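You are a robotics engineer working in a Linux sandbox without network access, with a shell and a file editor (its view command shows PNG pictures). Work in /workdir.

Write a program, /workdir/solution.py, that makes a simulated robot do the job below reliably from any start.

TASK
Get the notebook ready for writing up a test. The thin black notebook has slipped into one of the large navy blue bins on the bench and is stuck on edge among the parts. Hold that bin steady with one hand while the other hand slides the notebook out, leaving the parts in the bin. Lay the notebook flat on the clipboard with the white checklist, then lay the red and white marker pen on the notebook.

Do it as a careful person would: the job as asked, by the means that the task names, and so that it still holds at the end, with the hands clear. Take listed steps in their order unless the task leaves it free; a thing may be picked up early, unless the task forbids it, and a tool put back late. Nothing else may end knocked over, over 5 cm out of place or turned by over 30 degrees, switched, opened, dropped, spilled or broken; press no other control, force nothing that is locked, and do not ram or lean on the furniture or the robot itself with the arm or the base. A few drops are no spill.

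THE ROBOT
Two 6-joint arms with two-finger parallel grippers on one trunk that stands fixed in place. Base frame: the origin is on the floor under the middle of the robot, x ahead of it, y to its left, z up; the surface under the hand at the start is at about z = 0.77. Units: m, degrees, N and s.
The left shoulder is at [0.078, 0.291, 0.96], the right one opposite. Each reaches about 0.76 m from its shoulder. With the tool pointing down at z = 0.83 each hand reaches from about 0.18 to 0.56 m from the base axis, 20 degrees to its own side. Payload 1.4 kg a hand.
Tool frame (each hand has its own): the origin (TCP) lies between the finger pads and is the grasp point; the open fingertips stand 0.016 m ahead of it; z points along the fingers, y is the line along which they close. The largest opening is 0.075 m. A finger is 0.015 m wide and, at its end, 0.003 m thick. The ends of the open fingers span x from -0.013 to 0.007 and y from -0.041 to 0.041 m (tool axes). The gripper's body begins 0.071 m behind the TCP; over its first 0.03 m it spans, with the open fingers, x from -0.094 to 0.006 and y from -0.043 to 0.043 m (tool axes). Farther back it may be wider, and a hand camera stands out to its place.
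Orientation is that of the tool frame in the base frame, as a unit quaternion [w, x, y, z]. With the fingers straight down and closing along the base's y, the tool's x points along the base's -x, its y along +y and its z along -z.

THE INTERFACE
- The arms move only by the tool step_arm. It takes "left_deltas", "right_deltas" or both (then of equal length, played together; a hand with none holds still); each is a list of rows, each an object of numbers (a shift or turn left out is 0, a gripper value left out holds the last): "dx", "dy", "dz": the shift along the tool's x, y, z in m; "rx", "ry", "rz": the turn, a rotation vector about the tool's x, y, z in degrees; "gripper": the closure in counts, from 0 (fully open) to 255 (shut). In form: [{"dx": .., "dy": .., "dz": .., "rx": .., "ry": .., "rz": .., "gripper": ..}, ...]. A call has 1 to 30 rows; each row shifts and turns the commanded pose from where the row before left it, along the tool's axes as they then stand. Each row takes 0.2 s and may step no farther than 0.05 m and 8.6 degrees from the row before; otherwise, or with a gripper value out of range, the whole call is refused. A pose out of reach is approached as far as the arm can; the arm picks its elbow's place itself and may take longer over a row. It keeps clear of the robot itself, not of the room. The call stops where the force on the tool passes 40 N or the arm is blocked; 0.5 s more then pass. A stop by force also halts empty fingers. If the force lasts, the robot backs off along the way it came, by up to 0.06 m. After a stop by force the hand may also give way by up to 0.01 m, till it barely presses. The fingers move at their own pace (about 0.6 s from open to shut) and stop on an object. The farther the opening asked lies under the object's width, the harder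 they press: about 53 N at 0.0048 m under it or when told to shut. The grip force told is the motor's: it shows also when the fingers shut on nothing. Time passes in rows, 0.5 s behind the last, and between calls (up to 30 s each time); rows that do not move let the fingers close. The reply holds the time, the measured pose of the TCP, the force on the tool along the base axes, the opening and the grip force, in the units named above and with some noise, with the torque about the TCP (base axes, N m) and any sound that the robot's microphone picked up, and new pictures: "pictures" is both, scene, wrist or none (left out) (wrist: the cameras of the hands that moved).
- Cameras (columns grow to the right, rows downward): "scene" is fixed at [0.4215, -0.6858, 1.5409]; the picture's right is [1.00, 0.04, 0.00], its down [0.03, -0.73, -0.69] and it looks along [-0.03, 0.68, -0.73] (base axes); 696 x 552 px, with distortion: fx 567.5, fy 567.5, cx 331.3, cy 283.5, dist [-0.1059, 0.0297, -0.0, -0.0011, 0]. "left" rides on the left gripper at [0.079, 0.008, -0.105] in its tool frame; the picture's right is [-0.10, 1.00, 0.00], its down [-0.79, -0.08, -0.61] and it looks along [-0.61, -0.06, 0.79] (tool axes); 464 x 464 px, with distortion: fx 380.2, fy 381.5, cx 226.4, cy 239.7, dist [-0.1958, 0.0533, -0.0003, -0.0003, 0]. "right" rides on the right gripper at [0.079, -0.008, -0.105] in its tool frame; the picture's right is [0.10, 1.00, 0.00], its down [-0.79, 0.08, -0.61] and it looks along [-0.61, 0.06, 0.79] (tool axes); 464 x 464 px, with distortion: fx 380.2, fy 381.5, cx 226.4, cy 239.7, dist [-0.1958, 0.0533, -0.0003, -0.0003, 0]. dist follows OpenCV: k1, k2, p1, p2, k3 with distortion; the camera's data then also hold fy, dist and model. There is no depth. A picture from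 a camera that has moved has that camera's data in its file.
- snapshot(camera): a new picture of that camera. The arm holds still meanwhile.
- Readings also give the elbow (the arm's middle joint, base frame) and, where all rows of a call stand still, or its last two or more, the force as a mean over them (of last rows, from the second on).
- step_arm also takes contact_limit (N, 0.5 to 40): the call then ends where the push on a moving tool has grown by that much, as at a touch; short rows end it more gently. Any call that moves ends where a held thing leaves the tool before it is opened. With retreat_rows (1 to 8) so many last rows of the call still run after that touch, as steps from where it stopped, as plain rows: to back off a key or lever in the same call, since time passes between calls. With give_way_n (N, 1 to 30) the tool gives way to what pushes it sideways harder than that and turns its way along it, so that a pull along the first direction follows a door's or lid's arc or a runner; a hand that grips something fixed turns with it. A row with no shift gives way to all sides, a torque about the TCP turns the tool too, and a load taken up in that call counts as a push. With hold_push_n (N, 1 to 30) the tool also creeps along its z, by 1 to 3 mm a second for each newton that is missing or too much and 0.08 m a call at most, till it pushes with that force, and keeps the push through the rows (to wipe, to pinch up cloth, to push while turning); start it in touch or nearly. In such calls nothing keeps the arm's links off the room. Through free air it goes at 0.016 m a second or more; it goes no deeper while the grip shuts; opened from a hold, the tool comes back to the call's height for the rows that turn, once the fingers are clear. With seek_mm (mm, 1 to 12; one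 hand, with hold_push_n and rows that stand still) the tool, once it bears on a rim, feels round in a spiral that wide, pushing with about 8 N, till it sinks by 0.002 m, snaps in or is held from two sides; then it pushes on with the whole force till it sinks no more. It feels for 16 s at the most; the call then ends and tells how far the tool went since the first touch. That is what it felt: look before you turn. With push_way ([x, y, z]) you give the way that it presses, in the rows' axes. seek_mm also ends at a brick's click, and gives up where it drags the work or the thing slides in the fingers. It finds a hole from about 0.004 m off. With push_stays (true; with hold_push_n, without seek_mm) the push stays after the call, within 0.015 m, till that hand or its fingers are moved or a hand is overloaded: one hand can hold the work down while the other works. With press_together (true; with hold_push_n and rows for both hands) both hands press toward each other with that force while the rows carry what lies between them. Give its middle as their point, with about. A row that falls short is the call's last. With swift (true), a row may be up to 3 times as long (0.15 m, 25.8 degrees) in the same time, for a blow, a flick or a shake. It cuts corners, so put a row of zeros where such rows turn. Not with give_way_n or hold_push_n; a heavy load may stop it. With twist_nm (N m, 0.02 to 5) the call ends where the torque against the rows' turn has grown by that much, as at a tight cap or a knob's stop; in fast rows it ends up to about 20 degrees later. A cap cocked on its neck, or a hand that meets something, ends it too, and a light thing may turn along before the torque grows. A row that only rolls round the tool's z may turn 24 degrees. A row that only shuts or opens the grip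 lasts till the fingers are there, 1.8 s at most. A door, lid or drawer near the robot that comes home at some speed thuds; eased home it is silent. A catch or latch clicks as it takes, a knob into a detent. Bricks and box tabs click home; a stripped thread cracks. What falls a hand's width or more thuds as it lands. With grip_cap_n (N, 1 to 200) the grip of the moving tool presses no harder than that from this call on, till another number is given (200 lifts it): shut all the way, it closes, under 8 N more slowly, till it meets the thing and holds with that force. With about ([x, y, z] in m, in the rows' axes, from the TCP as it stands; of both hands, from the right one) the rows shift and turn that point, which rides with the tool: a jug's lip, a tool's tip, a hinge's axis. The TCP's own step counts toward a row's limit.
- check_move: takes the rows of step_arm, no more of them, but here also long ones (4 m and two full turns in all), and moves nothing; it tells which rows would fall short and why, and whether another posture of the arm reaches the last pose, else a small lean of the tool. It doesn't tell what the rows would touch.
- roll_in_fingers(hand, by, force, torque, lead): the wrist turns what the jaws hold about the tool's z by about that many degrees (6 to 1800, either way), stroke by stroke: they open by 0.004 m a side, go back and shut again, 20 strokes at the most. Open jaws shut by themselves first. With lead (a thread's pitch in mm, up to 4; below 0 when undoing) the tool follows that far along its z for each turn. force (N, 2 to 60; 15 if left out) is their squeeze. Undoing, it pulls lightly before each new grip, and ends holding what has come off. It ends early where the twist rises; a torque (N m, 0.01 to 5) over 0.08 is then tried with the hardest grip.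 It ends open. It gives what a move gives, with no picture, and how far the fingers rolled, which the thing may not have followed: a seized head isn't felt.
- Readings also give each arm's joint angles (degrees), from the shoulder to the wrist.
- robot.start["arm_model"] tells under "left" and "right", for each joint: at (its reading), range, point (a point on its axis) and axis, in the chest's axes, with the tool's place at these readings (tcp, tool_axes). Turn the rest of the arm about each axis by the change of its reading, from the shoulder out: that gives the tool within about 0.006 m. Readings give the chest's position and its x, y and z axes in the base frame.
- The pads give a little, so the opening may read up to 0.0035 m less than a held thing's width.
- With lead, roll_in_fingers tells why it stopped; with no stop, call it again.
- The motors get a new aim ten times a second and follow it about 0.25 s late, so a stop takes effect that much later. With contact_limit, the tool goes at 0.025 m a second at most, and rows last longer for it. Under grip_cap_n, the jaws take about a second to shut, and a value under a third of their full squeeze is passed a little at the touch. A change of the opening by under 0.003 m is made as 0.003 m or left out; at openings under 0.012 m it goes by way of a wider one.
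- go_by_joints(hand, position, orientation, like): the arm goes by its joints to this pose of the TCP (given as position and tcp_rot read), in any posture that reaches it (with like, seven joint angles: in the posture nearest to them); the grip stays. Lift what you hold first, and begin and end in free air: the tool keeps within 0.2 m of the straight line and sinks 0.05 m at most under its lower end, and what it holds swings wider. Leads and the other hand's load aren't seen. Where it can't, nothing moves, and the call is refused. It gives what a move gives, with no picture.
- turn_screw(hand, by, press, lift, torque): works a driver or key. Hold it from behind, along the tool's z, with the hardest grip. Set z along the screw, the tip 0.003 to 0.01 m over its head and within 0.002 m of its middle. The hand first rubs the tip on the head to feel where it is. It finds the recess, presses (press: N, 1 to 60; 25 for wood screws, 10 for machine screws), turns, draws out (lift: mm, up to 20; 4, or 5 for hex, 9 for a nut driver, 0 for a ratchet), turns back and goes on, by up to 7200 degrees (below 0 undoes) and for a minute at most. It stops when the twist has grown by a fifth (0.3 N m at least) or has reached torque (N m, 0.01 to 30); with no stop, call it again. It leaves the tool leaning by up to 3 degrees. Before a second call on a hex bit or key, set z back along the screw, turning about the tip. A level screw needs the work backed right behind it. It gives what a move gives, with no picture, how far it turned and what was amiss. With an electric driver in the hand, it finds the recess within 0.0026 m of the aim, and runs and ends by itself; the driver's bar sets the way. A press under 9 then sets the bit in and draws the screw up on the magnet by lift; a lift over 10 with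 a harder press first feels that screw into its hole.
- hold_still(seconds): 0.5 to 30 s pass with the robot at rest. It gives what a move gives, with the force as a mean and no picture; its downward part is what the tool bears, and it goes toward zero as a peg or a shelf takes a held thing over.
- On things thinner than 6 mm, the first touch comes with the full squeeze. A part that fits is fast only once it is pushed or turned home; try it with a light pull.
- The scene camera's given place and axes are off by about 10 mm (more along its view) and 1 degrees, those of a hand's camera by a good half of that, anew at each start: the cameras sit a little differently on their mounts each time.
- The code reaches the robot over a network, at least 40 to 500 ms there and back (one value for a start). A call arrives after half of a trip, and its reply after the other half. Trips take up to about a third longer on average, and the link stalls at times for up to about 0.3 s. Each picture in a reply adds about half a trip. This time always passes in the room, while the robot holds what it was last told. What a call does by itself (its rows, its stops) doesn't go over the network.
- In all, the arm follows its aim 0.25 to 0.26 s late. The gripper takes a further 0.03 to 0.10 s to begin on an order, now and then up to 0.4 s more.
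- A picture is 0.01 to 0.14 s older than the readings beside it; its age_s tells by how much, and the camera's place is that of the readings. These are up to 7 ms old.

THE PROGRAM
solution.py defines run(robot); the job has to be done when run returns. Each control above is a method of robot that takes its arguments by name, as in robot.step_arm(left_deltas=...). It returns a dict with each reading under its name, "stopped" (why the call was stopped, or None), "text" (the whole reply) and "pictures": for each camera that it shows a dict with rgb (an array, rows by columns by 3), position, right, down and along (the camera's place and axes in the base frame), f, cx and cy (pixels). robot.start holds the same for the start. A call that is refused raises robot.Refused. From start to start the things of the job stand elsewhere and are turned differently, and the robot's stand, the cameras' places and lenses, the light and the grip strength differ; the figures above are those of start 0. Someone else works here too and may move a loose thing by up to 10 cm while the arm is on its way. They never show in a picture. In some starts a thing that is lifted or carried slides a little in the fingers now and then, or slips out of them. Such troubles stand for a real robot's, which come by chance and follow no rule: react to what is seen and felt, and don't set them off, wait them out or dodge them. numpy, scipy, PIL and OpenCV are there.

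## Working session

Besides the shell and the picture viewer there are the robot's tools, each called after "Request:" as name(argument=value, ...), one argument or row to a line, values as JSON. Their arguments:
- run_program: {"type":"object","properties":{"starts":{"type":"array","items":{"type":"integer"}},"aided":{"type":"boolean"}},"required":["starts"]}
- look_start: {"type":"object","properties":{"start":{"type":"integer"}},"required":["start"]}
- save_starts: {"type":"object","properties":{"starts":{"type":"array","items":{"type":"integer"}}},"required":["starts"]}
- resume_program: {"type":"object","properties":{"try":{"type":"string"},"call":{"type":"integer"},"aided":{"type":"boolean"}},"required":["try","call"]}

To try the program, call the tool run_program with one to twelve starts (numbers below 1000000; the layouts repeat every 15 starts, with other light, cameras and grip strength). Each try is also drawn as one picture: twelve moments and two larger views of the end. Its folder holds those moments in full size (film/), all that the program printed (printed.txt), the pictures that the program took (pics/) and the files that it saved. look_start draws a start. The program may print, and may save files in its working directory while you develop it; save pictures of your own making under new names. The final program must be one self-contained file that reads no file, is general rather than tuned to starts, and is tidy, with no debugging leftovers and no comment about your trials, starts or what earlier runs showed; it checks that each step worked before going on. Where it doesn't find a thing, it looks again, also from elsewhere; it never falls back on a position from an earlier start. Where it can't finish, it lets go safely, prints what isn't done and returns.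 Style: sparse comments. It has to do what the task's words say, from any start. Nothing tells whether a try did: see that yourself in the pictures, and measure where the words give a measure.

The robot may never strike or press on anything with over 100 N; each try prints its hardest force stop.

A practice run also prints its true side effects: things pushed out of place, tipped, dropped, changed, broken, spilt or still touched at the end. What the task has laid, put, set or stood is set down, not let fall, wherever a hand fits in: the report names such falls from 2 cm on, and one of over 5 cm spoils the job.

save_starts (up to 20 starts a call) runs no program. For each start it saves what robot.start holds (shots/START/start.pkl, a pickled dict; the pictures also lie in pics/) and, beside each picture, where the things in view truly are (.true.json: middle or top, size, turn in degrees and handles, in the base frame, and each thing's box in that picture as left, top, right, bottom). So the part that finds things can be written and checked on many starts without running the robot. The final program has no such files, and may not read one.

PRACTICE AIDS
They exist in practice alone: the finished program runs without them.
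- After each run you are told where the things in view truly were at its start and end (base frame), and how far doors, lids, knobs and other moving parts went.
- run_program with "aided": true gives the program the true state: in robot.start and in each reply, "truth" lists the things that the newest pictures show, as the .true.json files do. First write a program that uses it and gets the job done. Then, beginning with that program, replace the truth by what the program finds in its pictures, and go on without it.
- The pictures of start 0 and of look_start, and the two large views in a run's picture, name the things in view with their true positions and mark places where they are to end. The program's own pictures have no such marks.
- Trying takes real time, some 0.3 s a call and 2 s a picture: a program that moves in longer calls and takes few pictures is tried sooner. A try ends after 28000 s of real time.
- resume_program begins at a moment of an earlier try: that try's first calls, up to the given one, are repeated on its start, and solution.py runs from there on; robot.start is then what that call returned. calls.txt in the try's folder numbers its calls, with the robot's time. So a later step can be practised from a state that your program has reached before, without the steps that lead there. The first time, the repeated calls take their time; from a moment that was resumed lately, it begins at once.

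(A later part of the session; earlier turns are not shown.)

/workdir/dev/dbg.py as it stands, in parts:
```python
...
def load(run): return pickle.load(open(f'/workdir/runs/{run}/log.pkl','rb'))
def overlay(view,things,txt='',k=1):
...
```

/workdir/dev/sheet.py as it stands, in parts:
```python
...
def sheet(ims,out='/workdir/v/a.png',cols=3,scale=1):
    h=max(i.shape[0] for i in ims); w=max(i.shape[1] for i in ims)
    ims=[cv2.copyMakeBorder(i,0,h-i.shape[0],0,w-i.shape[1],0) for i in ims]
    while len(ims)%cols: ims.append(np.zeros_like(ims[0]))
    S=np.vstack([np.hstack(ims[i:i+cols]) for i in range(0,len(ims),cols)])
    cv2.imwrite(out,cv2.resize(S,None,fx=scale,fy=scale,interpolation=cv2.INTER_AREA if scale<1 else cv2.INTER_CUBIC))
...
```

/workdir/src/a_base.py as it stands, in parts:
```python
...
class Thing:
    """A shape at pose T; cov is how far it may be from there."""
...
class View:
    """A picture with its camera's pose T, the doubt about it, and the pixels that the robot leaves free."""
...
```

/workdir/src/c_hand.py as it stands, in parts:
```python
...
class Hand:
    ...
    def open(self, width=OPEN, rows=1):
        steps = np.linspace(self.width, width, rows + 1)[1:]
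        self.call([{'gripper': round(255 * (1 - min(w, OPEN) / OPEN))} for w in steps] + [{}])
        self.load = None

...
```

```bash
cd /workdir && cat src/c_hand.py src/d_map.py
```

```text
# ---------------------------------------------------------------- arms

class Arm:
    JOINTS = [0, 1, 3, 4, 5, 6]
    MASSES = np.array([1.47, 0.98, 0.46, 0.4, 0.7])

    def __init__(self, start, name):
        model, chest = start['arm_model'][name], pose(start['chest position'], np.array(start['chest axes']).T)
        self.home, self.range = (np.array(model[key])[self.JOINTS] * DEG for key in ('at', 'range'))
        self.points = apply(chest, model['point'])[self.JOINTS]
        self.axes = unit(np.array(model['axis'])[self.JOINTS] @ chest[:3, :3].T)
        self.tool = pose(apply(chest, model['tcp']), turn(rotvec(chest[:3, :3] @ np.array(model['tool_axes']).T)))

    def state(self, q):
        """The tool's pose and Jacobian, and each joint's place and link rotation."""
        T, links = np.eye(4), []
        for R, p in zip(turn(self.axes * (q - self.home)[:, None]), self.points):
            T = T @ pose(p - R @ p, R)
            links.append(T)
        links, T = np.array(links), T @ self.tool
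        turns = links[:, :3, :3]
        points, axes = np.einsum('nij,nj->ni', turns, self.points) + links[:, :3, 3], np.einsum('nij,nj->ni', turns, self.axes)
        return T, np.hstack([np.cross(axes, T[:3, 3] - points), axes]).T, points, turns

    def solve(self, goal, q):
        weight = np.repeat([1, 0.2], 3)
        for _ in range(40):
            T, J = self.state(q)[:2]
            miss, J = offset(goal, T) * weight, J * weight[:, None]
            if np.linalg.norm(miss) < 5e-5:
                break
            step = J.T @ np.linalg.solve(J @ J.T + 5e-5 * np.eye(6), miss)
            q = np.clip(q + step * min(1, 0.4 / np.abs(step).max()), *self.range.T)
        return q, np.linalg.norm(miss)

    def margin(self, q):
        """Angle left to the nearest joint limit; a nearly straight elbow counts as one."""
        return min((q - self.range[:, 0] - [0, 0, 15 * DEG, 0, 0, 0]).min(), (self.range[:, 1] - q).min())

    def error_basis(self, q):
        """Ways in which the true tool may differ from its reading, each at its usual size."""
        T, J, points, turns = self.state(q)
        joints = np.vstack([points, T[:3, 3]])
        centres = (joints[[1, 2, 3, 4, 5]] + joints[[2, 3, 3, 4, 6]]) / 2
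        load = np.array([np.cross(self.MASSES[max(j - 1, 0):] @ (centres[max(j - 1, 0):] - points[j]), -9.81 * UP) @ J[3:, j]
                         for j in range(6)])
        columns = [J * np.repeat([0.0094, 0.035], 3), J * load * np.repeat([0.0005, 0.004], 3),
                   J * np.tanh(load / 0.15) * 0.008, J * np.sin(q) * 0.02, J * np.cos(q) * 0.02]
        sizes = [(0.008, 0.01)] + [(0.0015, 0.001)] * 5 + [(0.006, 0.01)]
        for at, R, size in zip(joints, [np.eye(3), *turns], sizes):
            columns.append(lever(T[:3, 3] - at) @ np.kron(np.diag(size), R))
        return np.hstack(columns)


class Hand:
    """Moves a tool to true poses, learning from its camera how the readings err."""
    PLAY = np.array([0.13, 0.6, 0.35, 0.2, 0.22, 0.25]) * DEG
    LOCAL = np.diag(np.repeat([0.002, 0.006], 3))

    def __init__(self, robot, name):
        self.robot, self.name, self.side = robot, name, 1 if name == 'left' else -1
        self.arm = Arm(robot.start, name)
        self.q = self.arm.home
        self.note(robot.start)
        self.command, self.slack, self.anchor = self.read, np.zeros(6), self.q
        first = View(robot.start['pictures'][name])
        self.mount = self.nominal = inv(self.read) @ first.T
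        self.brightest, self.calibrated = first.rgb.mean(2), False
        self.mean = np.zeros(self.basis(self.q).shape[1])
        self.doubt = np.eye(len(self.mean))
        self.load = None

    def note(self, reply):
        w, x, y, z = reply[self.name + '_tcp_rot']
        self.read = pose(reply[self.name + '_position'], Rotation.from_quat([x, y, z, w]).as_matrix())
        self.q = self.arm.solve(self.read, np.array(reply[self.name + '_joint angles'])[Arm.JOINTS] * DEG)[0]
        self.width = reply[self.name + '_grip_width']

    def nearness(self, q):
        return np.exp(-((q - self.anchor) ** 2).sum() / 0.5)

    def basis(self, q):
        return np.hstack([self.arm.error_basis(q), self.LOCAL * self.nearness(q)])

    def pose_at(self, q):
        return nudge(self.arm.state(q)[0], self.basis(q) @ self.mean) @ self.nominal @ inv(self.mount)

    @property
    def pose(self):
        return self.pose_at(self.q)

    def joints(self, T, seed=None, margin=0.0):
        """Joint angles that put the true tool at T, or None."""
        T = T @ self.mount @ inv(self.nominal)
        q = np.array([-heading_of(T[:2, 3] - self.arm.points[0, :2]), 0.4, 1.3, 0.8, 1.57, 0]) if seed is None else seed
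        for limit in (0.03, 0.005, 3e-4):
            q, miss = self.arm.solve(nudge(T, -self.basis(q) @ self.mean), q)
            if miss > limit:
                return None
        return q if self.arm.margin(q) > margin - 10 * DEG * (margin == 0) else None

    def call(self, rows, **options):
        reply = self.robot.step_arm(**{self.name + '_deltas': rows}, **options)
        self.note(reply)
        return reply

    def follow(self, goal, pace):
        """Goes by the joints to goal, leading each by the lag that friction gives it."""
        start, travel = self.q, goal - self.q
        lead = np.clip(self.arm.solve(self.command, start)[0] - start - self.PLAY * self.slack, -3 * DEG, 3 * DEG)
        length = sum(np.abs(self.arm.state(start + s * travel)[1] @ travel) for s in (0.2, 0.5, 0.8)) / 3
        n = int(max(np.linalg.norm(length[:3]), 0.25 * np.linalg.norm(length[3:])) / pace) + 1
        rows = []
        for i in range(1, n + 1):
            self.slack = np.clip(self.slack + travel / n / (0.25 * DEG), -1, 1)
            T = self.arm.state(np.clip(start + travel * i / n + lead + self.PLAY * self.slack, *self.arm.range.T))[0]
            while True:
                step = inv(self.command) @ T
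                step = np.r_[step[:3, 3], rotvec(step[:3, :3]) / DEG]
                share = min(1, 0.045 / (np.linalg.norm(step[:3]) + 1e-9), 8 / (np.linalg.norm(step[3:]) + 1e-9))
                rows.append(dict(zip(('dx', 'dy', 'dz', 'rx', 'ry', 'rz'), map(float, share * step))))
                self.command = self.command @ pose(share * step[:3], turn(share * step[3:] * DEG))
                if share == 1:
                    break
        for i in range(0, len(rows), 30):
            reply = self.call(rows[i:i + 30])
            if reply['stopped'] or 'out of reach' in reply['text']:
                self.command, self.slack = self.read, np.zeros(6)
                raise Trouble(f"the {self.name} arm was stopped: {reply['stopped'] or 'out of reach'}")

    def reach(self, T, seed=None):
        q = self.joints(T, seed)
        if q is None:
            raise Trouble(f'the {self.name} hand cannot reach {T[:3, 3].round(3)}')
        return q

    def slide(self, T, stride=0.02, pace=0.008, give=0.012):
        """Goes straight to T, correcting itself after each stride."""
        start = self.pose
        way = offset(T, start)
        n = int(max(np.linalg.norm(way[:3]), 0.12 * np.linalg.norm(way[3:])) / stride) + 1
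        for i in range(1, n + 1):
            goal = nudge(start, way * i / n)
            self.follow(self.reach(goal, self.q), pace)
            if np.linalg.norm(goal[:3, 3] - self.pose[:3, 3]) > give:
                raise Trouble(f'the {self.name} hand is held up')

    def settle(self, T, tries=4):
        for _ in range(tries):
            miss = offset(T, self.pose)
            if np.linalg.norm(miss[:3]) < 0.0012 and np.linalg.norm(miss[3:]) < 0.8 * DEG:
                break
            self.follow(self.reach(T, self.q), 0.008)

    def open(self, width=OPEN, rows=1):
        steps = np.linspace(self.width, width, rows + 1)[1:]
        self.call([{'gripper': round(255 * (1 - min(w, OPEN) / OPEN))} for w in steps] + [{}])
        self.load = None

    def shut(self, force):
        self.call([{'gripper': 255}, {}, {}], grip_cap_n=force)

    def outline(self, width=None):
        """Points of the hand and of what it holds, in the tool frame."""
        return np.vstack(hand_parts(self.width if width is None else width) + ([] if self.load is None else [self.load]))

    def mask_self(self, view):
        finger = np.vstack([FINGER, [[0.006, 0.024, -0.071], [-0.08, 0, -0.071]]]) + [0, self.width / 2, 0]
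        tool, margin = view.T @ inv(self.mount), 4 if self.calibrated else 22
        for side in (1, -1):
            view.block(apply(tool, finger * [1, side, 1]), margin)
        slide = view.project(apply(tool, grid([0.007], np.linspace(-0.06, 0.06, 9), [-0.063]))) - [0, margin]
        cv2.fillPoly(view.free, [np.vstack([slide, slide[::-1] + [0, 500]]).astype(np.int32)], 0)

    def mask_in(self, view, margin):
        """Blanks this arm out of another camera's picture."""
        for part in hand_parts(self.width):
            view.block(apply(self.pose, part), margin)
        joints, ball = self.arm.state(self.q)[2], 0.05 * unit(grid(*[[-1, -0.4, 0.4, 1]] * 3))
        for a, b in zip(joints[1:], joints[2:]):
            view.block(np.vstack([a + ball, b + ball]), margin)

    def picture(self):
        """A new view from this hand, placed as well as is known so far."""
        near = self.nearness(self.q)
        self.mean[-6:] *= near
        self.doubt[-6:] *= near
        self.doubt[:, -6:] *= near
        self.doubt[-6:, -6:] += (1 - near ** 2 + 0.1) * np.eye(6)
        self.anchor = self.q
        view = View(self.robot.snapshot(camera=self.name)['pictures'][self.name])
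        if not self.calibrated and self.width > OPEN - 0.001:
            self.brightest = np.maximum(self.brightest, view.rgb.mean(2))
            mount = fit_mount(view, self.nominal, self.brightest)
            self.mount, self.calibrated = (self.nominal, False) if mount is None else (mount, True)
        view.T = self.pose @ self.mount
        view.basis = lever(view.T[:3, 3] - self.read[:3, 3]) @ self.basis(self.q)
        view.cov = view.basis @ self.doubt @ view.basis.T
        self.mask_self(view)
        return view

    def learn(self, view, expected, cov):
        gain = self.doubt @ view.basis.T @ np.linalg.inv(view.cov)
        self.mean += gain @ offset(view.T, expected)
        self.doubt += gain @ (cov - view.cov) @ gain.T
        view.cov = cov


# ---------------------------------------------------------------- looking round

class Bench:
    """What is known of the bench, and the looks that keep it up to date."""
    FIRM, SHIFTY, LOOSE = (spread([s, s, 0.0003], [0.1, 0.1, a]) for s, a in ((0.0007, 0.3), (0.004, 2), (0.02, 6)))

    def __init__(self, robot):
        self.robot = robot
        self.hands = [Hand(robot, 'left'), Hand(robot, 'right')]
        self.bins, self.box, self.book, self.row = [], None, None, None

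    def other(self, hand):
        return self.hands[hand is self.hands[0]]

    def nearer(self, point):
        return self.hands[int(point[1] < 0.02)]

    def things(self):
        return self.bins + ([self.book] if self.book else [])

    def room(self, P, fill=BIN_H):
        """Least distance of the points from the bins."""
        return min((bin_clearance(b.T, P, fill).min() for b in self.bins), default=1.0)

    def travel(self, hand, T, pace=0.03):
        """Goes to T by the joints, with a detour if the direct way passes low or close to anything."""
        other, outline, goal = self.other(hand), hand.outline()[::2], hand.reach(T)
        theirs, fix = cKDTree(apply(other.pose, other.outline())), inv(hand.arm.state(goal)[0]) @ T

        def gap(q):
            P = apply(hand.arm.state(q)[0] @ fix, outline)
            gaps = [self.room(P), P[:, 2].min() - TABLE - 0.07, theirs.query(P, distance_upper_bound=0.04)[0].min()]
            gaps += [book_clearance(self.book.T, P).min()] if self.book else []
            return min(gaps + ([0.05 - ((P - self.row[0]) @ self.row[1]).max()] if self.row else []))

        s = np.linspace(0, 1, 17)
        length = np.linalg.norm(T[:3, 3] - hand.pose[:3, 3])
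        need = np.minimum(np.minimum(gap(hand.q) + 0.25 * length * s, gap(goal) + 0.25 * length * (1 - s)), 0.035)

        def score(via):
            path = np.vstack([np.linspace(hand.q, via, 9), np.linspace(via, goal, 9)[1:]])
            return min(0, min(gap(q) - n for q, n in zip(path, need)) + 0.004) - 0.002 * np.linalg.norm(via - middle)

        middle = via = (hand.q + goal) / 2
        best, rng = score(via), np.random.default_rng(0)
        for _ in range(150):
            if best > -0.003:
                break
            trial = np.clip(via + 0.15 * rng.normal(size=6), *(hand.arm.range + [4 * DEG, -4 * DEG]).T)
            value = score(trial) if hand.arm.margin(trial) > 0 else -1
            via, best = (trial, value) if value > best else (via, best)
        if best < -0.025:
            raise Trouble(f'the {hand.name} hand has no clear way')
        for q in [goal] if via is middle else [via, goal]:
            hand.follow(q, pace)

    def park(self, hand):
        T = tool_pose((0.27, 0.32 * hand.side, TABLE + 0.25), -UP, direction(np.pi / 2))
        if np.linalg.norm(hand.pose[:3, 3] - T[:3, 3]) > 0.04:
            self.travel(hand, T)

    def register(self, view, expected, new=None):
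        """Fits the view to the bins and notes what it shows of them; gives the camera's remaining doubt, or None."""
        known = self.things() + ([new] if new else [])
        things, start = [copy.copy(t) for t in known], view.T
        if not things or len(visible_edges(view, things)[0]) < (40 if self.bins else 100):
            return None
        if not (new and self.bins):
            align(view, things)
        covs = adjust([view], things, (12, 8, 6, 4, 3, 2, 2), [expected] + [t.T for t in things])
        if any(share < 0.6 or count < 30 for share, count in (agreement(view, things), agreement(view, things, new and things[-1]))):
            view.T = start
            return None
        for thing, fitted, cov in zip(known, things, covs[1:]):
            thing.T = fitted.T
            if thing.shape is BIN_SHAPE:
                thing.cov = cov + 0.2 * self.FIRM if self.bins else self.FIRM
        return covs[0]

    def look(self, hand):
        view = hand.picture()
        self.other(hand).mask_in(view, 12)
        for h in self.hands:
            if h.load is not None:
                view.block(apply(h.pose, h.load), 12)
        expected = view.T
        cov = self.register(view, expected)
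        for T in find_bins(view) if cov is not None or not self.bins else ():
            new = Thing(BIN_SHAPE, T, self.LOOSE)
            if all(np.linalg.norm(T[:3, 3] - b.T[:3, 3]) > 0.8 * BIN_W for b in self.bins) and self.register(view, expected, new) is not None:
                self.bins.append(new)
                cov = self.register(view, expected)
        view.sure = cov is not None
        if view.sure:
            hand.learn(view, expected, cov)
        return view

    def peer(self, hand, point, pitch, distance, heading):
        """Looks at a point with the tool at about this pitch, or None if the arm cannot."""
        spot = hand.nominal[:3, 3] + distance * np.array([-0.39, 0, 0.92])
        for lean, near in itertools.product((0, 10, 20, 30), (1, 0.85)):
            T = tool_pose(point, direction(heading, (pitch - lean) * DEG), direction(heading + np.pi / 2)) @ pose(-spot * [1, 1, near])
            if T[2, 3] > TABLE + 0.15 and hand.joints(T, margin=3 * DEG) is not None:
                self.park(self.other(hand))
                self.travel(hand, T)
                return self.look(hand)

    def find_the_row(self):
        for camera in (None, None, *self.hands):
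            view = camera.picture() if camera else View(self.robot.snapshot(camera='scene')['pictures']['scene'])
            self.row = find_row(view)
            if self.row:
                return
            for hand in self.hands:
                self.park(hand)
        raise Trouble('no navy bins are in view')

    def row_point(self, depth, place, height):
        middle, away, _ = self.row
        return middle + depth * away + place * np.cross(UP, away) + height * UP

    def map_bins(self):
        """Looks along the row from end to end and gives the views."""
        self.bins, self.box, self.book = [], None, None
        self.find_the_row()
        end = self.row[2] / 2 - BIN_W
        points = [self.row_point(-0.06, place, 0.04) for place in np.linspace(end, -end, int(2 * end / 0.2) + 2)]
        views = [self.peer(self.nearer(point), point, 70, 0.34, heading_of(self.row[1])) for point in points]
        if not self.bins:
            raise Trouble('no navy bin could be made out')
        return views

    def scan(self, finder, hand=None, near=None):
        """Looks over the strip of bench before the bins until the finder finds its thing."""
        points = [self.row_point(-0.2, place, 0) for place in np.arange(-0.4, 0.5, 0.2)]
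        points.sort(key=lambda p: np.linalg.norm(p - (self.row[0] if near is None else near)))
        for point in points:
            view = self.peer(hand or self.nearer(point), point, 85, 0.34, heading_of(self.row[1]))
            T = finder(view) if view else None
            if T is not None:
                return T

    def search_bins(self, views):
        """Finds the bin with the notebook in it and the notebook's pose."""
        def inspect(box):
            rim = apply(box.T, box_points((-0.08, -0.05, 0.08), (0.04, 0.05, 0.08), 0.02))
            useful = [v for v in views if v and v.sure and v.sees(rim).mean() > 0.6]
            return (*find_book_in(box, useful, self.bins), useful) if useful else (None, 3, useful)

        for box in sorted(self.bins, key=lambda b: -inspect(b)[1]):
            inside = apply(box.T, (-0.04, 0, 0.06))
            near = self.nearer(inside)
            views.append(self.peer(near, inside, 70, 0.26, heading_of(box.T[:, 0])))
            if inspect(box)[1] < 4:
                continue
            far = self.other(near)
            views.append(self.peer(far, inside, 70, 0.28, heading_of(inside - far.arm.points[0]) + 0.3 * far.side))
            T, _, useful = inspect(box)
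            book = Thing(BOOK_SHAPE, T, spread(0.006, 5))
            adjust(useful, [copy.copy(b) for b in self.bins] + [book])
            if np.mean([agreement(v, self.bins + [book], book)[0] for v in useful]) > 0.5:
                book.cov = spread(0.003, 2)
                self.box, self.book = box, book
                return True
        return False
```

```bash
cd /workdir && cat src/e_job.py; cat dev/wrap.py dev/dbg.py dev/t19.py dev/lk.py dev/looks.py dev/calls.py
```

```text
# ---------------------------------------------------------------- the job

def best_of(options, complaint):
    if not options:
        raise Trouble(complaint)
    return max(options, key=lambda option: option[0])[1]


class Job(Bench):
    JAW, WIDE = 0.034, 0.05

    def sure_look(self, hand):
        if not (self.look(hand).sure or self.look(hand).sure):
            raise Trouble('the bins are not where they were')

    def high_side(self):
        """The notebook's pose with z up and y into the bin, and the sign along x of its raised edge."""
        T = self.book.T
        y, z = T[:3, 1] * np.sign(T[:3, 1] @ self.box.T[:3, 0]), T[:3, 2] * np.sign(T[2, 2])
        T = tool_pose(T[:3, 3], z, y)
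        return T, np.sign(T[2, 0])

    def plan_hold(self, hand):
        """A grip on the side wall, in the bin's frame."""
        for pitch, along in itertools.product((45, 40, 35, 30, 25), (0.018, 0.01)):
            z = direction(0, pitch * DEG)
            tip = np.array([BIN_SLOPE - BIN_L / 2 + along + 0.01, hand.side * (BIN_W - BIN_WALL) / 2, PART_H + 0.004])
            grip = tool_pose(tip - TIP * z, z, np.array([0.0, 1, 0]))
            if hand.joints(self.box.T @ grip, margin=6 * DEG) is not None:
                return grip
        raise Trouble('the bin is out of reach')

    def plan_pinch(self, hand):
        """A grip on the raised front corner, in the notebook's frame, with the most room round the hand."""
        book, high = self.high_side()
        theirs, options = cKDTree(apply(self.other(hand).pose, self.other(hand).outline())), []
        for angle, up in itertools.product(np.arange(15, 70, 5) * DEG, (1, -1)):
            T = book @ tool_pose((high * (BOOK[0] / 2 - 0.014), 0.02 - BOOK[1] / 2, 0), direction(np.pi / 2 + high * angle), up * UP)
            P = apply(T, hand.outline(self.JAW))
            room = min(self.room(P, PART_H - 0.01), 0.3 * theirs.query(P)[0].min())
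            if room > 0 and all(hand.joints(backed(T, d), margin=4 * DEG) is not None for d in (0, 0.12)):
                options.append((room, inv(self.book.T) @ T))
        return best_of(options, 'the notebook is out of reach')

    def plan_exit(self, taker, holder):
        """The straight way out that keeps the notebook off the parts under it, the walls and the other hand."""
        book, grip = self.high_side()[0], taker.pose
        steps = np.linspace(0, 1, 9)
        P, mine = apply(book, BOOK_POINTS), apply(grip, np.vstack(hand_parts(BOOK[2])))
        theirs = apply(holder.pose, holder.outline())
        tree, options = cKDTree(theirs), []
        for way in unit(grid(np.linspace(-1.1, -0.2, 7), np.linspace(-0.6, 0.6, 9), [0.75])) @ self.box.T[:3, :3].T:
            shift = way * (TABLE + BIN_H + 0.012 - P[:, 2].min()) / way[2]
            walls = np.array([self.room(P + s * shift, 0) for s in steps])
            hand = np.array([min(book_clearance(shifted(book, s * shift), theirs).min(), tree.query(mine + s * shift)[0].min()) for s in steps])
            gaps = np.r_[(walls[1:] - min(walls[0], 0)) / np.minimum(3 * steps[1:], 1), hand, 0.1 * way @ book[:3, 2]]
            options.append((gaps.min(), shift))
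        for gap, shift in sorted(options, key=lambda o: -o[0]):
            if gap > 0 and all(taker.joints(shifted(grip, s * shift), taker.q, 2 * DEG) is not None for s in (0.5, 1)):
                return shift
        raise Trouble('there is no clear way out of the bin')

    def hold_bin(self, hand):
        grip = self.plan_hold(hand)
        self.travel(hand, shifted(backed(self.box.T @ grip, 0.1), 0.01 * UP))
        self.sure_look(hand)
        hand.slide(backed(self.box.T @ grip, 0.05), 0.03)
        self.sure_look(hand)
        hand.open(self.JAW)
        hand.slide(self.box.T @ grip)
        hand.settle(self.box.T @ grip)
        hand.shut(30)
        self.box.cov = self.SHIFTY

    def pinch_book(self, hand):
        grip = self.plan_pinch(hand)
        self.travel(hand, backed(self.book.T @ grip, 0.12))
        self.sure_look(hand)
        hand.slide(backed(self.book.T @ grip, 0.06), 0.03)
        self.sure_look(hand)
        hand.open(self.JAW)
        hand.slide(self.book.T @ grip)
        hand.settle(self.book.T @ grip)
        hand.shut(200)
        self.check_grip(hand, BOOK[2], 'notebook')
        self.in_hand = inv(self.book.T @ grip) @ self.high_side()[0]
        hand.load = apply(self.in_hand, BOOK_POINTS)

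    def check_grip(self, hand, width, name):
        if not width - 0.006 < hand.width < width + 0.006:
            hand.load = None
            raise Trouble(f'the {name} is not in the {hand.name} hand')

    def plan_laying(self, hand, board):
        """The tool's pose with the notebook's far corner just over the checklist."""
        held = self.in_hand
        options = []
        for angle in np.arange(0, 360, 10) * DEG:
            flat = board @ pose((0, -0.008, BOOK[2] / 2), turn(angle * UP))
            T = flat @ inv(held)
            T = pose(R=turn(17 * DEG * np.cross(UP, T[:3, 2])) @ T[:3, :3])
            book = apply(T @ held, BOOK_POINTS)
            T = shifted(T, np.r_[flat[:2, 3] - book[:, :2].mean(0), PAPER + 0.001 - book[:, 2].min()])
            path = [shifted(T, 0.07 * UP), T, self.leaving(T, OPEN, 1)]
            joints = [hand.joints(P) for P in path]
            points = np.vstack([apply(P, np.vstack(hand_parts(OPEN))) for P in path])
            if all(q is not None for q in joints) and self.room(points) > 0.02:
                margin = min(hand.arm.margin(q) for q in joints)
                options.append((min(margin, 12 * DEG) - 0.1 * abs(np.sin(angle)), T))
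        return best_of(options, 'the clipboard is out of reach')

    def leaving(self, T, width, share):
        """The tool's pose as the lower finger, steepening, is drawn out from under the notebook."""
        ahead = unit(T[:3, 2] * [1, 1, 0])
        tip = np.array([0, -np.sign(T[2, 1]) * (width / 2 + 0.003), TIP])
        R = turn(min(2 * share, 1) * 33 * DEG * np.cross(UP, ahead)) @ T[:3, :3]
        return pose(np.r_[(apply(T, tip) - 0.07 * share * ahead)[:2], PAPER + 0.003] - R @ tip, R)

    def take_out_book(self, board):
        book, high = self.high_side()
        taker = self.hands[int(high * book[:3, 0] @ self.box.T[:3, 1] < 0)]
        holder = self.other(taker)
        self.park(taker)
        self.hold_bin(holder)
        self.pinch_book(taker)
        taker.slide(shifted(taker.pose, self.plan_exit(taker, holder)), 0.015)
        self.book, self.box.cov = None, self.SHIFTY
        self.check_grip(taker, BOOK[2], 'notebook')
        lay = self.plan_laying(taker, board)
        self.travel(taker, shifted(lay, 0.12 * UP), 0.02)
        holder.open(self.JAW, 2)
        holder.slide(backed(holder.pose, 0.09), 0.03)
        holder.open()
        self.look(holder)
        self.box.cov = self.FIRM
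        self.park(holder)
        return taker

    def lay_book(self, hand, board):
        self.look(hand)
        hand.slide(shifted(self.plan_laying(hand, board), 0.04 * UP), 0.04)
        self.look(hand)
        self.robot.snapshot(camera='scene')
        self.check_grip(hand, BOOK[2], 'notebook')
        lay = self.plan_laying(hand, board)
        hand.slide(lay)
        hand.settle(lay)
        self.robot.snapshot(camera='scene')
        hand.open(0.06, 5)
        self.robot.snapshot(camera='scene')
        for share in np.linspace(0, 1, 6):
            hand.slide(self.leaving(lay, 0.06, share), 0.03)
        hand.slide(shifted(hand.pose, 0.1 * UP), 0.05, 0.02, 0.03)
        hand.open()

    def plan_marker(self, hand, marker, book):
        """The tool's pose for taking the marker, with the most ease there and over the notebook."""
        options = []
        for sense, lean, roll in itertools.product((0, np.pi), (0, 10, -10, 20, -20), (0, 10, -10)):
            down = flat_pose(*marker[:2, 3], heading_of(marker[:, 0]) + sense, marker[2, 3]) @ pose(R=np.diag([-1, 1, -1]))
            T = backed(down @ pose(R=turn([0, lean * DEG, 0]) @ turn([roll * DEG, 0, 0])), 0.008)
            T = shifted(T, (TABLE + 0.002 - apply(T, hand.outline(MARKER[1]))[:, 2].min()) * UP)
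            cost = abs(lean) + 3 * abs(roll)
            if self.room(apply(T, hand.outline(self.WIDE))) > 0.008 and all(hand.joints(P, margin=2 * DEG) is not None for P in (T, self.over(T))):
                options.append((cost, T))
        for _, T in sorted(options, key=lambda option: option[0]):
            if self.placings(hand, inv(T) @ marker, book):
                return T
        raise Trouble('the marker is out of reach')

    def over(self, T):
        """A pose above T from which the hand's camera shows all of the marker."""
        return shifted(T, 0.075 * UP + 0.025 * unit(T[:3, 0] * [1, 1, 0]))

    def placings(self, hand, held, book):
        """Poses of the tool that lay the held marker along the notebook, each with its merit."""
        options = []
        for sense, skew, roll in itertools.product((0, 180), (0, 15, -15, 30, -30), (0, 7, -7, 14, -14, 21, -21)):
            marker = book @ pose((0, 0, (BOOK[2] + MARKER[2]) / 2 + 0.003), turn((90 + sense + skew) * DEG * UP) @ turn([roll * DEG, 0, 0]))
            T = marker @ inv(held)
            merit = -abs(roll) - 0.3 * abs(skew)
            if merit > max([m for m, _ in options], default=-99) and all(hand.joints(P, margin=2 * DEG) is not None for P in (T, shifted(T, 0.06 * UP))):
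                options.append((merit, T))
        return options

    def take_marker(self, marker, book):
        hand = self.nearer(marker[:3, 3])
        self.park(self.other(hand))
        for _ in range(4):
            grip = self.plan_marker(hand, marker, book)
            self.travel(hand, self.over(grip))
            seen = find_marker(self.look(hand))
            if seen is None:
                raise Trouble('the marker is not where it was')
            print('marker', offset(seen, marker)[[0, 1, 5]])
            grip, change, marker = seen @ inv(marker) @ grip, offset(seen, marker), seen
            if np.linalg.norm(change[:3]) < 0.012 and np.linalg.norm(change[3:]) < 10 * DEG:
                break
        hand.open(self.WIDE)
        hand.slide(shifted(grip, 0.03 * UP), 0.03)
        hand.slide(grip, 0.015)
        hand.settle(grip)
        hand.shut(25)
        held = inv(grip) @ marker
        hand.load = apply(held, MARKER_POINTS)
        hand.slide(shifted(grip, 0.08 * UP), 0.04, 0.015, 0.02)
        self.check_grip(hand, MARKER[1], 'marker')
        return hand, held

    def lay_marker(self, hand, held, book):
        T = best_of(self.placings(hand, held, book), 'the notebook is out of reach')
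        self.travel(hand, shifted(T, 0.06 * UP), 0.02)
        self.look(hand)
        self.check_grip(hand, MARKER[1], 'marker')
        hand.slide(T)
        hand.settle(T)
        self.robot.snapshot(camera='scene')
        hand.open(0.032, 3)
        hand.slide(shifted(T, 0.06 * UP), 0.03, 0.01, 0.02)
        hand.open()

    def work(self):
        for hand in self.hands:
            if hand.pose[2, 3] < TABLE + 0.2:
                self.park(hand)
        if not self.search_bins(self.map_bins()):
            raise Trouble('the notebook was not found')
        board = self.scan(find_clipboard)
        hand = self.take_out_book(board)
        self.lay_book(hand, board)
        book = find_flat_book(self.peer(hand, board[:3, 3], 88, 0.33, heading_of(self.row[1])))
        marker = self.scan(find_marker, near=self.row_point(-0.2, 0.2, 0))
        hand, held = self.take_marker(marker, book)
        self.lay_marker(hand, held, book)
        self.park(hand)
        view = self.peer(self.other(hand), board[:3, 3], 88, 0.33, heading_of(self.row[1]))
        print('end', (inv(find_flat_book(view)) @ find_marker(view, PAPER + BOOK[2]))[:2, 3])


def run(robot):
    job = Job(robot)
    try:
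        job.work()
    except Trouble as trouble:
        print('Not done:', trouble)


# dev logging
import pickle as _pickle, traceback as _tb
np.set_printoptions(precision=4, suppress=True, linewidth=170)
_run, _LOG, _LOOKS = run, [], []
class _Spy:
    def __init__(s, robot): s._r = robot; s.start = robot.start; s.Refused = robot.Refused; _LOG.append(dict(robot.start, call='start'))
    def __getattr__(s, name):
        def f(**kw):
            r = getattr(s._r, name)(**kw)
            import sys
            fr, st = sys._getframe(1), []
            while fr and fr.f_code.co_name != 'run': st.append(fr.f_code.co_name); fr = fr.f_back
            _LOG.append(dict(r, call=name, kw=kw, stack=st[::-1]))
            if r.get('stopped') or 'sound' in r.get('text', ''): print('#', len(_LOG) - 1, st[::-1][1:], r.get('stopped'), [l for l in r['text'].split('\n') if 'sound' in l])
            return r
        return f
_look = Bench.look
def _dlook(self, hand):
    before = hand.pose
    v = _look(self, hand)
    th = self.things()
    a = agreement(v, th) if th else (0, 0)
    d = offset(hand.pose, before)
    _LOOKS.append(dict(i=len(_LOG) - 1, hand=hand.name, T=v.T, free=v.free > .5, things=[(t.shape is BOOK_SHAPE, t.T) for t in th], sure=v.sure, pose=hand.pose, mount=hand.mount, stack=_LOG[-1]['stack'], agree=a, d=d))
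    if VERBOSE: print('look', len(_LOG) - 1, hand.name[0], _LOG[-1]['stack'][1:3], v.sure, round(a[0], 2), a[1], (d[:3] * 1e3).round().astype(int), round(np.linalg.norm(d[3:]) / DEG, 1), len(self.bins), (round(agreement(v, th, self.book)[0], 2), (inv(self.box.T) @ self.book.T)[:3, 3].round(3)) if self.book else '')
    return v
Bench.look = _dlook
def run(robot):
    try: _run(_Spy(robot))
    except Exception: print(_tb.format_exc()[-500:])
    finally: _pickle.dump(_LOG, open('log.pkl', 'wb')); _pickle.dump(_LOOKS, open('looks.pkl', 'wb')); print('calls', len(_LOG), 'time', [r['time_s'] for r in _LOG if 'time_s' in r][-1])
import pickle,cv2,numpy as np,sys,json
from sheet import sheet
import core as M
np.set_printoptions(precision=4,suppress=True,linewidth=170)
def load(run): return pickle.load(open(f'/workdir/runs/{run}/log.pkl','rb'))
def overlay(view,things,txt='',k=1):
    im=(255*(np.clip(view.rgb[:,:,::-1],0,255)/255.)**0.75).astype(np.uint8); im=np.ascontiguousarray(im)
    im[view.free<.5]=im[view.free<.5]//2+np.uint8([0,40,40])
    im=cv2.resize(im,None,fx=k,fy=k,interpolation=cv2.INTER_CUBIC)
    if things:
      o,P,n,bn=M.visible_edges(view,things); uv=view.project(P)
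      if len(P):
        miss,found=view.match(P,n,bn,3)
        for p,m,f in zip(uv,miss,found): cv2.circle(im,tuple((((p+.5)*k-.5)*16).astype(int)),20,(0,255,0) if f and abs(m)<2 else (0,0,255),-1,cv2.LINE_AA,4)
    cv2.putText(im,txt,(5,20),0,.6,(0,0,255),2); return im
class Replay:
    def __init__(s,L): s.L=L; s.start=L[0]; s.i=0
    def snapshot(s,camera): return s.L[s.i]
class End(Exception): pass
class Tape:
    """returns the logged replies in order"""
    Refused=RuntimeError
    def __init__(s,L,stop=None): s.L=L; s.start=L[0]; s.i=0; s.stop=stop or len(L)-1
    def __getattr__(s,name):
        def f(**kw):
            if s.i>=s.stop: raise End
            s.i+=1; assert s.L[s.i]['call']==name,(s.i,name,s.L[s.i]['call']); return s.L[s.i]
        return f
def replay(run,stop=None):
    """the run's own program up to a call, then turned into the current classes"""
    src=open(f'/workdir/runs/{run}/solution.py').read().split('# dev logging')[0]; ns={}; exec(src,ns); ns['print']=lambda *a,**k:None
    j=ns['Job'](Tape(load(run),stop))
    try: j.work()
    except (End,ns['Trouble']) as e: print('ended',repr(e),j.robot.i)
    j.__class__=M.Job
    for h in j.hands: h.__class__=M.Hand; h.arm.__class__=M.Arm
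    for t in j.things(): t.__class__=M.Thing; t.shape=M.BIN_SHAPE if t.shape is ns['BIN_SHAPE'] else M.BOOK_SHAPE
    return j
from dbg import *
from core import *
import glob,time,os
Tb=inv(flat_pose(.714,.065,-26*DEG,.77)); TRUE=Tb@tool_pose([.687,.088,.836],[.5,.495,.71],np.array([.858,-.393,-.33]))
def corner(T):
    C=apply(T,grid([-.049,.049],[-.074,.074],[0])); return C[np.argmax(C[:,2])]
def data(run):
    L=load(run); K=[k for k in pickle.load(open(f'/workdir/runs/{run}/looks.pkl','rb')) if k['sure'] and ('map_bins' in k['stack'] or 'search_bins' in k['stack'])]
    views=[]
    for k in K:
        v=View(L[k['i']]['pictures'][k['hand']]); v.T=k['T']; v.free=k['free'].astype(np.float32); v.cov=spread(.001,.2); v.name=f"{k['i']}{k['hand'][0]}"; views.append(v)
    return views,[Thing(BIN_SHAPE,T,Bench.FIRM) for b,T in K[-1]['things'] if not b]
if __name__=='__main__':
  for run in ['009_start0']+[os.path.basename(p) for p in sorted(glob.glob('../runs/010_*')) if 'start10' not in p]:
    views,bins=data(run); out=[]
    for box in sorted(bins,key=lambda b:-b.T[1,3]):
        rim=apply(box.T,box_points((-0.08,-0.05,0.08),(0.04,0.05,0.08),0.02)); use=[v for v in views if v.sees(rim).mean()>.6]
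        if not use: continue
        t0=time.time(); T,val=find_book_in(box,use,bins); book=Thing(BOOK_SHAPE,T,spread(.006,5)); vs=[copy.copy(v) for v in use]; bs=[copy.copy(b) for b in bins]
        adjust(vs,bs+[book]); ag=[agreement(v,bs+[book],book) for v in vs]; a=sum(x*n for x,n in ag)/sum(n for x,n in ag)
        if box.T[1,3]>0: out.append(f"{[v.name for v in use]} {val:.1f} {a:.2f} e0 {((corner(inv(box.T)@T)-corner(TRUE))*1e3).round()} e {((corner(inv(box.T)@book.T)-corner(TRUE))*1e3).round()} {time.time()-t0:.1f}s |")
        else: out.append(f'{val:.1f}/{a:.2f}')
    print(run,*out)
from dbg import *
for run in sys.argv[1:]:
    K=pickle.load(open(f'/workdir/runs/{run}/looks.pkl','rb'))
    print(run,' | '.join(f"{k['i']}{k['hand'][0]} {'' if k['sure'] else 'X '}{k['agree'][0]:.2f}/{k['agree'][1]} {np.linalg.norm(k['d'][:3])*1e3:.0f}mm b{sum(not b for b,_ in k['things'])}" for k in K))
"""looks.py run cols scale [indices]: registered views with overlays; other pictures plain"""
from dbg import *
run=sys.argv[1]; L=load(run); K={k['i']:k for k in pickle.load(open(f'/workdir/runs/{run}/looks.pkl','rb'))}
idx=[int(a) for a in sys.argv[4:]] or [i for i,r in enumerate(L) if i and r.get('pictures')]
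ims=[]
for i in idx:
    if i in K:
        k=K[i]; v=M.View(L[i]['pictures'][k['hand']]); v.T=k['T']; v.free=k['free'].astype(np.float32)
        ims.append(overlay(v,[M.Thing(M.BOOK_SHAPE if b else M.BIN_SHAPE,T,None) for b,T in k['things']],f"{i}{k['hand'][0]} {k['sure']} {k['stack'][1]}"))
    else:
        for c,p in L[i]['pictures'].items(): ims.append(cv2.resize(overlay(M.View(p),[],f'{i}{c[0]}'),(464,464*p['rgb'].shape[0]//p['rgb'].shape[1])))
sheet(ims,cols=int(sys.argv[2]),scale=float(sys.argv[3]))
from dbg import *
L=load(sys.argv[1])
for i in range(int(sys.argv[2]),min(len(L),int(sys.argv[3])+1)):
    r=L[i]; kw=r.get('kw',{}); h='left' if 'left_deltas' in kw else 'right' if 'right_deltas' in kw else None
    if h: print(i,h[0],'/'.join(r['stack'][1:-1] or r['stack'])[-34:],len(kw[h+'_deltas']),np.round(r[h+'_position'],3),'F',np.round(r[h+'_contact_force']).astype(int),'w',r[h+'_grip_width'],np.round(r[h+'_joint angles']).astype(int)[[0,1,3,4,5,6]],r['stopped'] or '')
    else: print(i,r['call'],kw.get('camera',''))
```

```bash
cd /workdir && sed -n '/^def book_evidence/,/^def find_book_in/p' dev/good1.py; ls runs; cat dev/core.py dev/sheet.py dev/zoom.py; cd dev; python3 lk.py 010_start5 010_start7 010_start13 010_start14 010_start10
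```

```text
def book_evidence(view, R, centre, hidden):
    """How well white page edges and a dark cover fit the picture, for many poses of the notebook."""
    def look(local):
        P = centre[:, None] + local @ np.swapaxes(R, 1, 2)
        uv = view.project(P)
        seen = (sample(view.free, uv) > 0.99) & (np.linalg.norm(P - view.T[:3, 3], axis=2) < sample(hidden, uv / 4) + 0.01)
        return sample(view.light, uv), sample(view.navy, uv), seen

    eye = np.einsum('nij,ni->nj', R, view.T[:3, 3] - centre)
    total = np.zeros(len(R))
    for axis, side in itertools.product((0, 1), (1, -1)):
        line = np.zeros((round(BOOK[1 - axis] / 0.009), 3))
        line[:, axis], line[:, 1 - axis] = side * BOOK[axis] / 2, np.linspace(-0.47, 0.47, len(line)) * BOOK[1 - axis]
        (light, navy, seen), (above, *_), (below, *_) = (look(line + [0, 0, z]) for z in (0, 0.0075, -0.0075))
        ridge = np.clip(light - above, -0.3, 0.6) + np.clip(light - below, -0.3, 0.6) - 0.4 - 1.5 * navy
        total += (ridge * seen).sum(1) * np.clip(4 * (side * eye[:, axis] - BOOK[axis] / 2) / np.linalg.norm(eye, axis=1), 0, 1)
    light, navy, seen = look(box_points(-BOOK * [0.44, 0.46, 0], BOOK * [0.44, 0.46, 0], 0.022))
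    dark = np.clip((np.percentile(view.light, 90) - light - 0.5) / 0.3, -1, 1)
    return total + ((0.25 * dark - navy) * seen).sum(1) * np.abs(unit(eye)[:, 2])


def find_book_in(box, views, bins):
002_start4
003_start4
004_start1
005_start12
005_start6
005_start9
006_start0
007_start0
008_start0
009_start0
010_start1
010_start10
010_start11
010_start13
010_start14
010_start2
010_start3
010_start5
010_start7
010_start8
import glob
exec(''.join(open(f).read() for f in sorted(glob.glob('/workdir/src/[a-y]_*.py'))))
import pickle,sys,cv2,numpy as np
def sheet(ims,out='/workdir/v/a.png',cols=3,scale=1):
    h=max(i.shape[0] for i in ims); w=max(i.shape[1] for i in ims)
    ims=[cv2.copyMakeBorder(i,0,h-i.shape[0],0,w-i.shape[1],0) for i in ims]
    while len(ims)%cols: ims.append(np.zeros_like(ims[0]))
    S=np.vstack([np.hstack(ims[i:i+cols]) for i in range(0,len(ims),cols)])
    cv2.imwrite(out,cv2.resize(S,None,fx=scale,fy=scale,interpolation=cv2.INTER_AREA if scale<1 else cv2.INTER_CUBIC))
if __name__=='__main__':
    L=pickle.load(open(sys.argv[1]+'/log.pkl','rb')); ims=[]
    for a in sys.argv[4:]:
        i=int(a[:-1]); c={'l':'left','r':'right','s':'scene'}[a[-1]]
        im=L[i]['pictures'][c]['rgb'][:,:,::-1]; im=(255*(im/255.)**0.75).astype(np.uint8); cv2.putText(im,a,(5,20),0,.7,(0,0,255),2); ims.append(im)
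    sheet(ims,cols=int(sys.argv[2]),scale=float(sys.argv[3]))
import pickle,sys,cv2,numpy as np
from sheet import sheet
def zoom(im,x0,y0,w,h,k,grid=True,gamma=0.7):
    c=(255*(im[y0:y0+h,x0:x0+w]/255.)**gamma).astype(np.uint8)
    c=cv2.resize(c,None,fx=k,fy=k,interpolation=cv2.INTER_CUBIC)
    if grid:
        for x in range((x0+19)//20*20,x0+w,20): cv2.line(c,(int((x-x0+.5)*k),0),(int((x-x0+.5)*k),8),(0,0,255)); cv2.putText(c,str(x),(int((x-x0)*k)-10,20),0,.4,(0,0,255))
        for y in range((y0+19)//20*20,y0+h,20): cv2.line(c,(0,int((y-y0+.5)*k)),(8,int((y-y0+.5)*k)),(0,0,255)); cv2.putText(c,str(y),(10,int((y-y0)*k)+5),0,.4,(0,0,255))
    return c
010_start5 4l 0.85/213 9mm b2 | 7r 0.90/245 9mm b3 | 9r 0.89/229 2mm b4 | 11r 0.88/255 2mm b5 | 14l 0.99/163 3mm b5 | 17r 0.93/150 1mm b5 | 20l 0.68/101 2mm b5 | 23l X 0.56/87 0mm b5 | 24l X 0.56/87 0mm b5
010_start7 4l 0.88/208 10mm b2 | 7r 0.84/251 17mm b3 | 9r 0.95/276 9mm b5 | 11r 0.99/136 3mm b5 | 14l 0.99/130 1mm b5 | 17r 0.99/202 3mm b5 | 19r 0.98/186 1mm b5 | 21r 0.98/213 1mm b5
010_start13 4l 0.80/148 8mm b1 | 7r X 0.13/47 8mm b1 | 9r X 0.00/0 0mm b1 | 12l 0.75/134 2mm b1 | 15r 0.66/146 20mm b1 | 17r X 0.18/95 0mm b1 | 19r X 0.00/7 0mm b1 | 22l 0.61/122 2mm b1 | 25l 0.62/95 2mm b1 | 33r 0.94/103 7mm b1 | 36r 0.81/106 1mm b1 | 64l X 0.46/63 0mm b1 | 66r X 0.16/79 0mm b1
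010_start14 4l 0.84/206 11mm b2 | 7r 0.86/232 5mm b3 | 9r 0.96/282 4mm b5 | 11r 0.99/158 5mm b5 | 14l 0.99/146 3mm b5 | 17r 0.98/201 1mm b5 | 19r 0.99/159 1mm b5 | 21r 0.98/172 1mm b5
010_start10 4l 0.80/216 26mm b2
```

```bash
cd /workdir/dev && cat > t20.py <<'E'
from t19 import *
ims=[]
for run,idx in (('010_start5',[4,14,17]),('010_start7',[4,14]),('010_start13',[4,7,9,12]),('010_start14',[4,14]),('009_start0',[14])):
    L=load(run); K={k['i']:k for k in pickle.load(open(f'/workdir/runs/{run}/looks.pkl','rb'))}
    for i in idx:
        if i not in K: continue
        k=K[i]; v=M.View(L[i]['pictures'][k['hand']]); v.T=k['T']; v.free=k['free'].astype(np.float32)
        ims.append(overlay(v,[M.Thing(M.BIN_SHAPE,T,None) for b,T in k['things'] if not b],f"{run[4:]} {i}{k['hand'][0]} {k['sure']}"))
sheet(ims,cols=4,scale=1)
E
python3 t20.py
```

```text
(no output)
```

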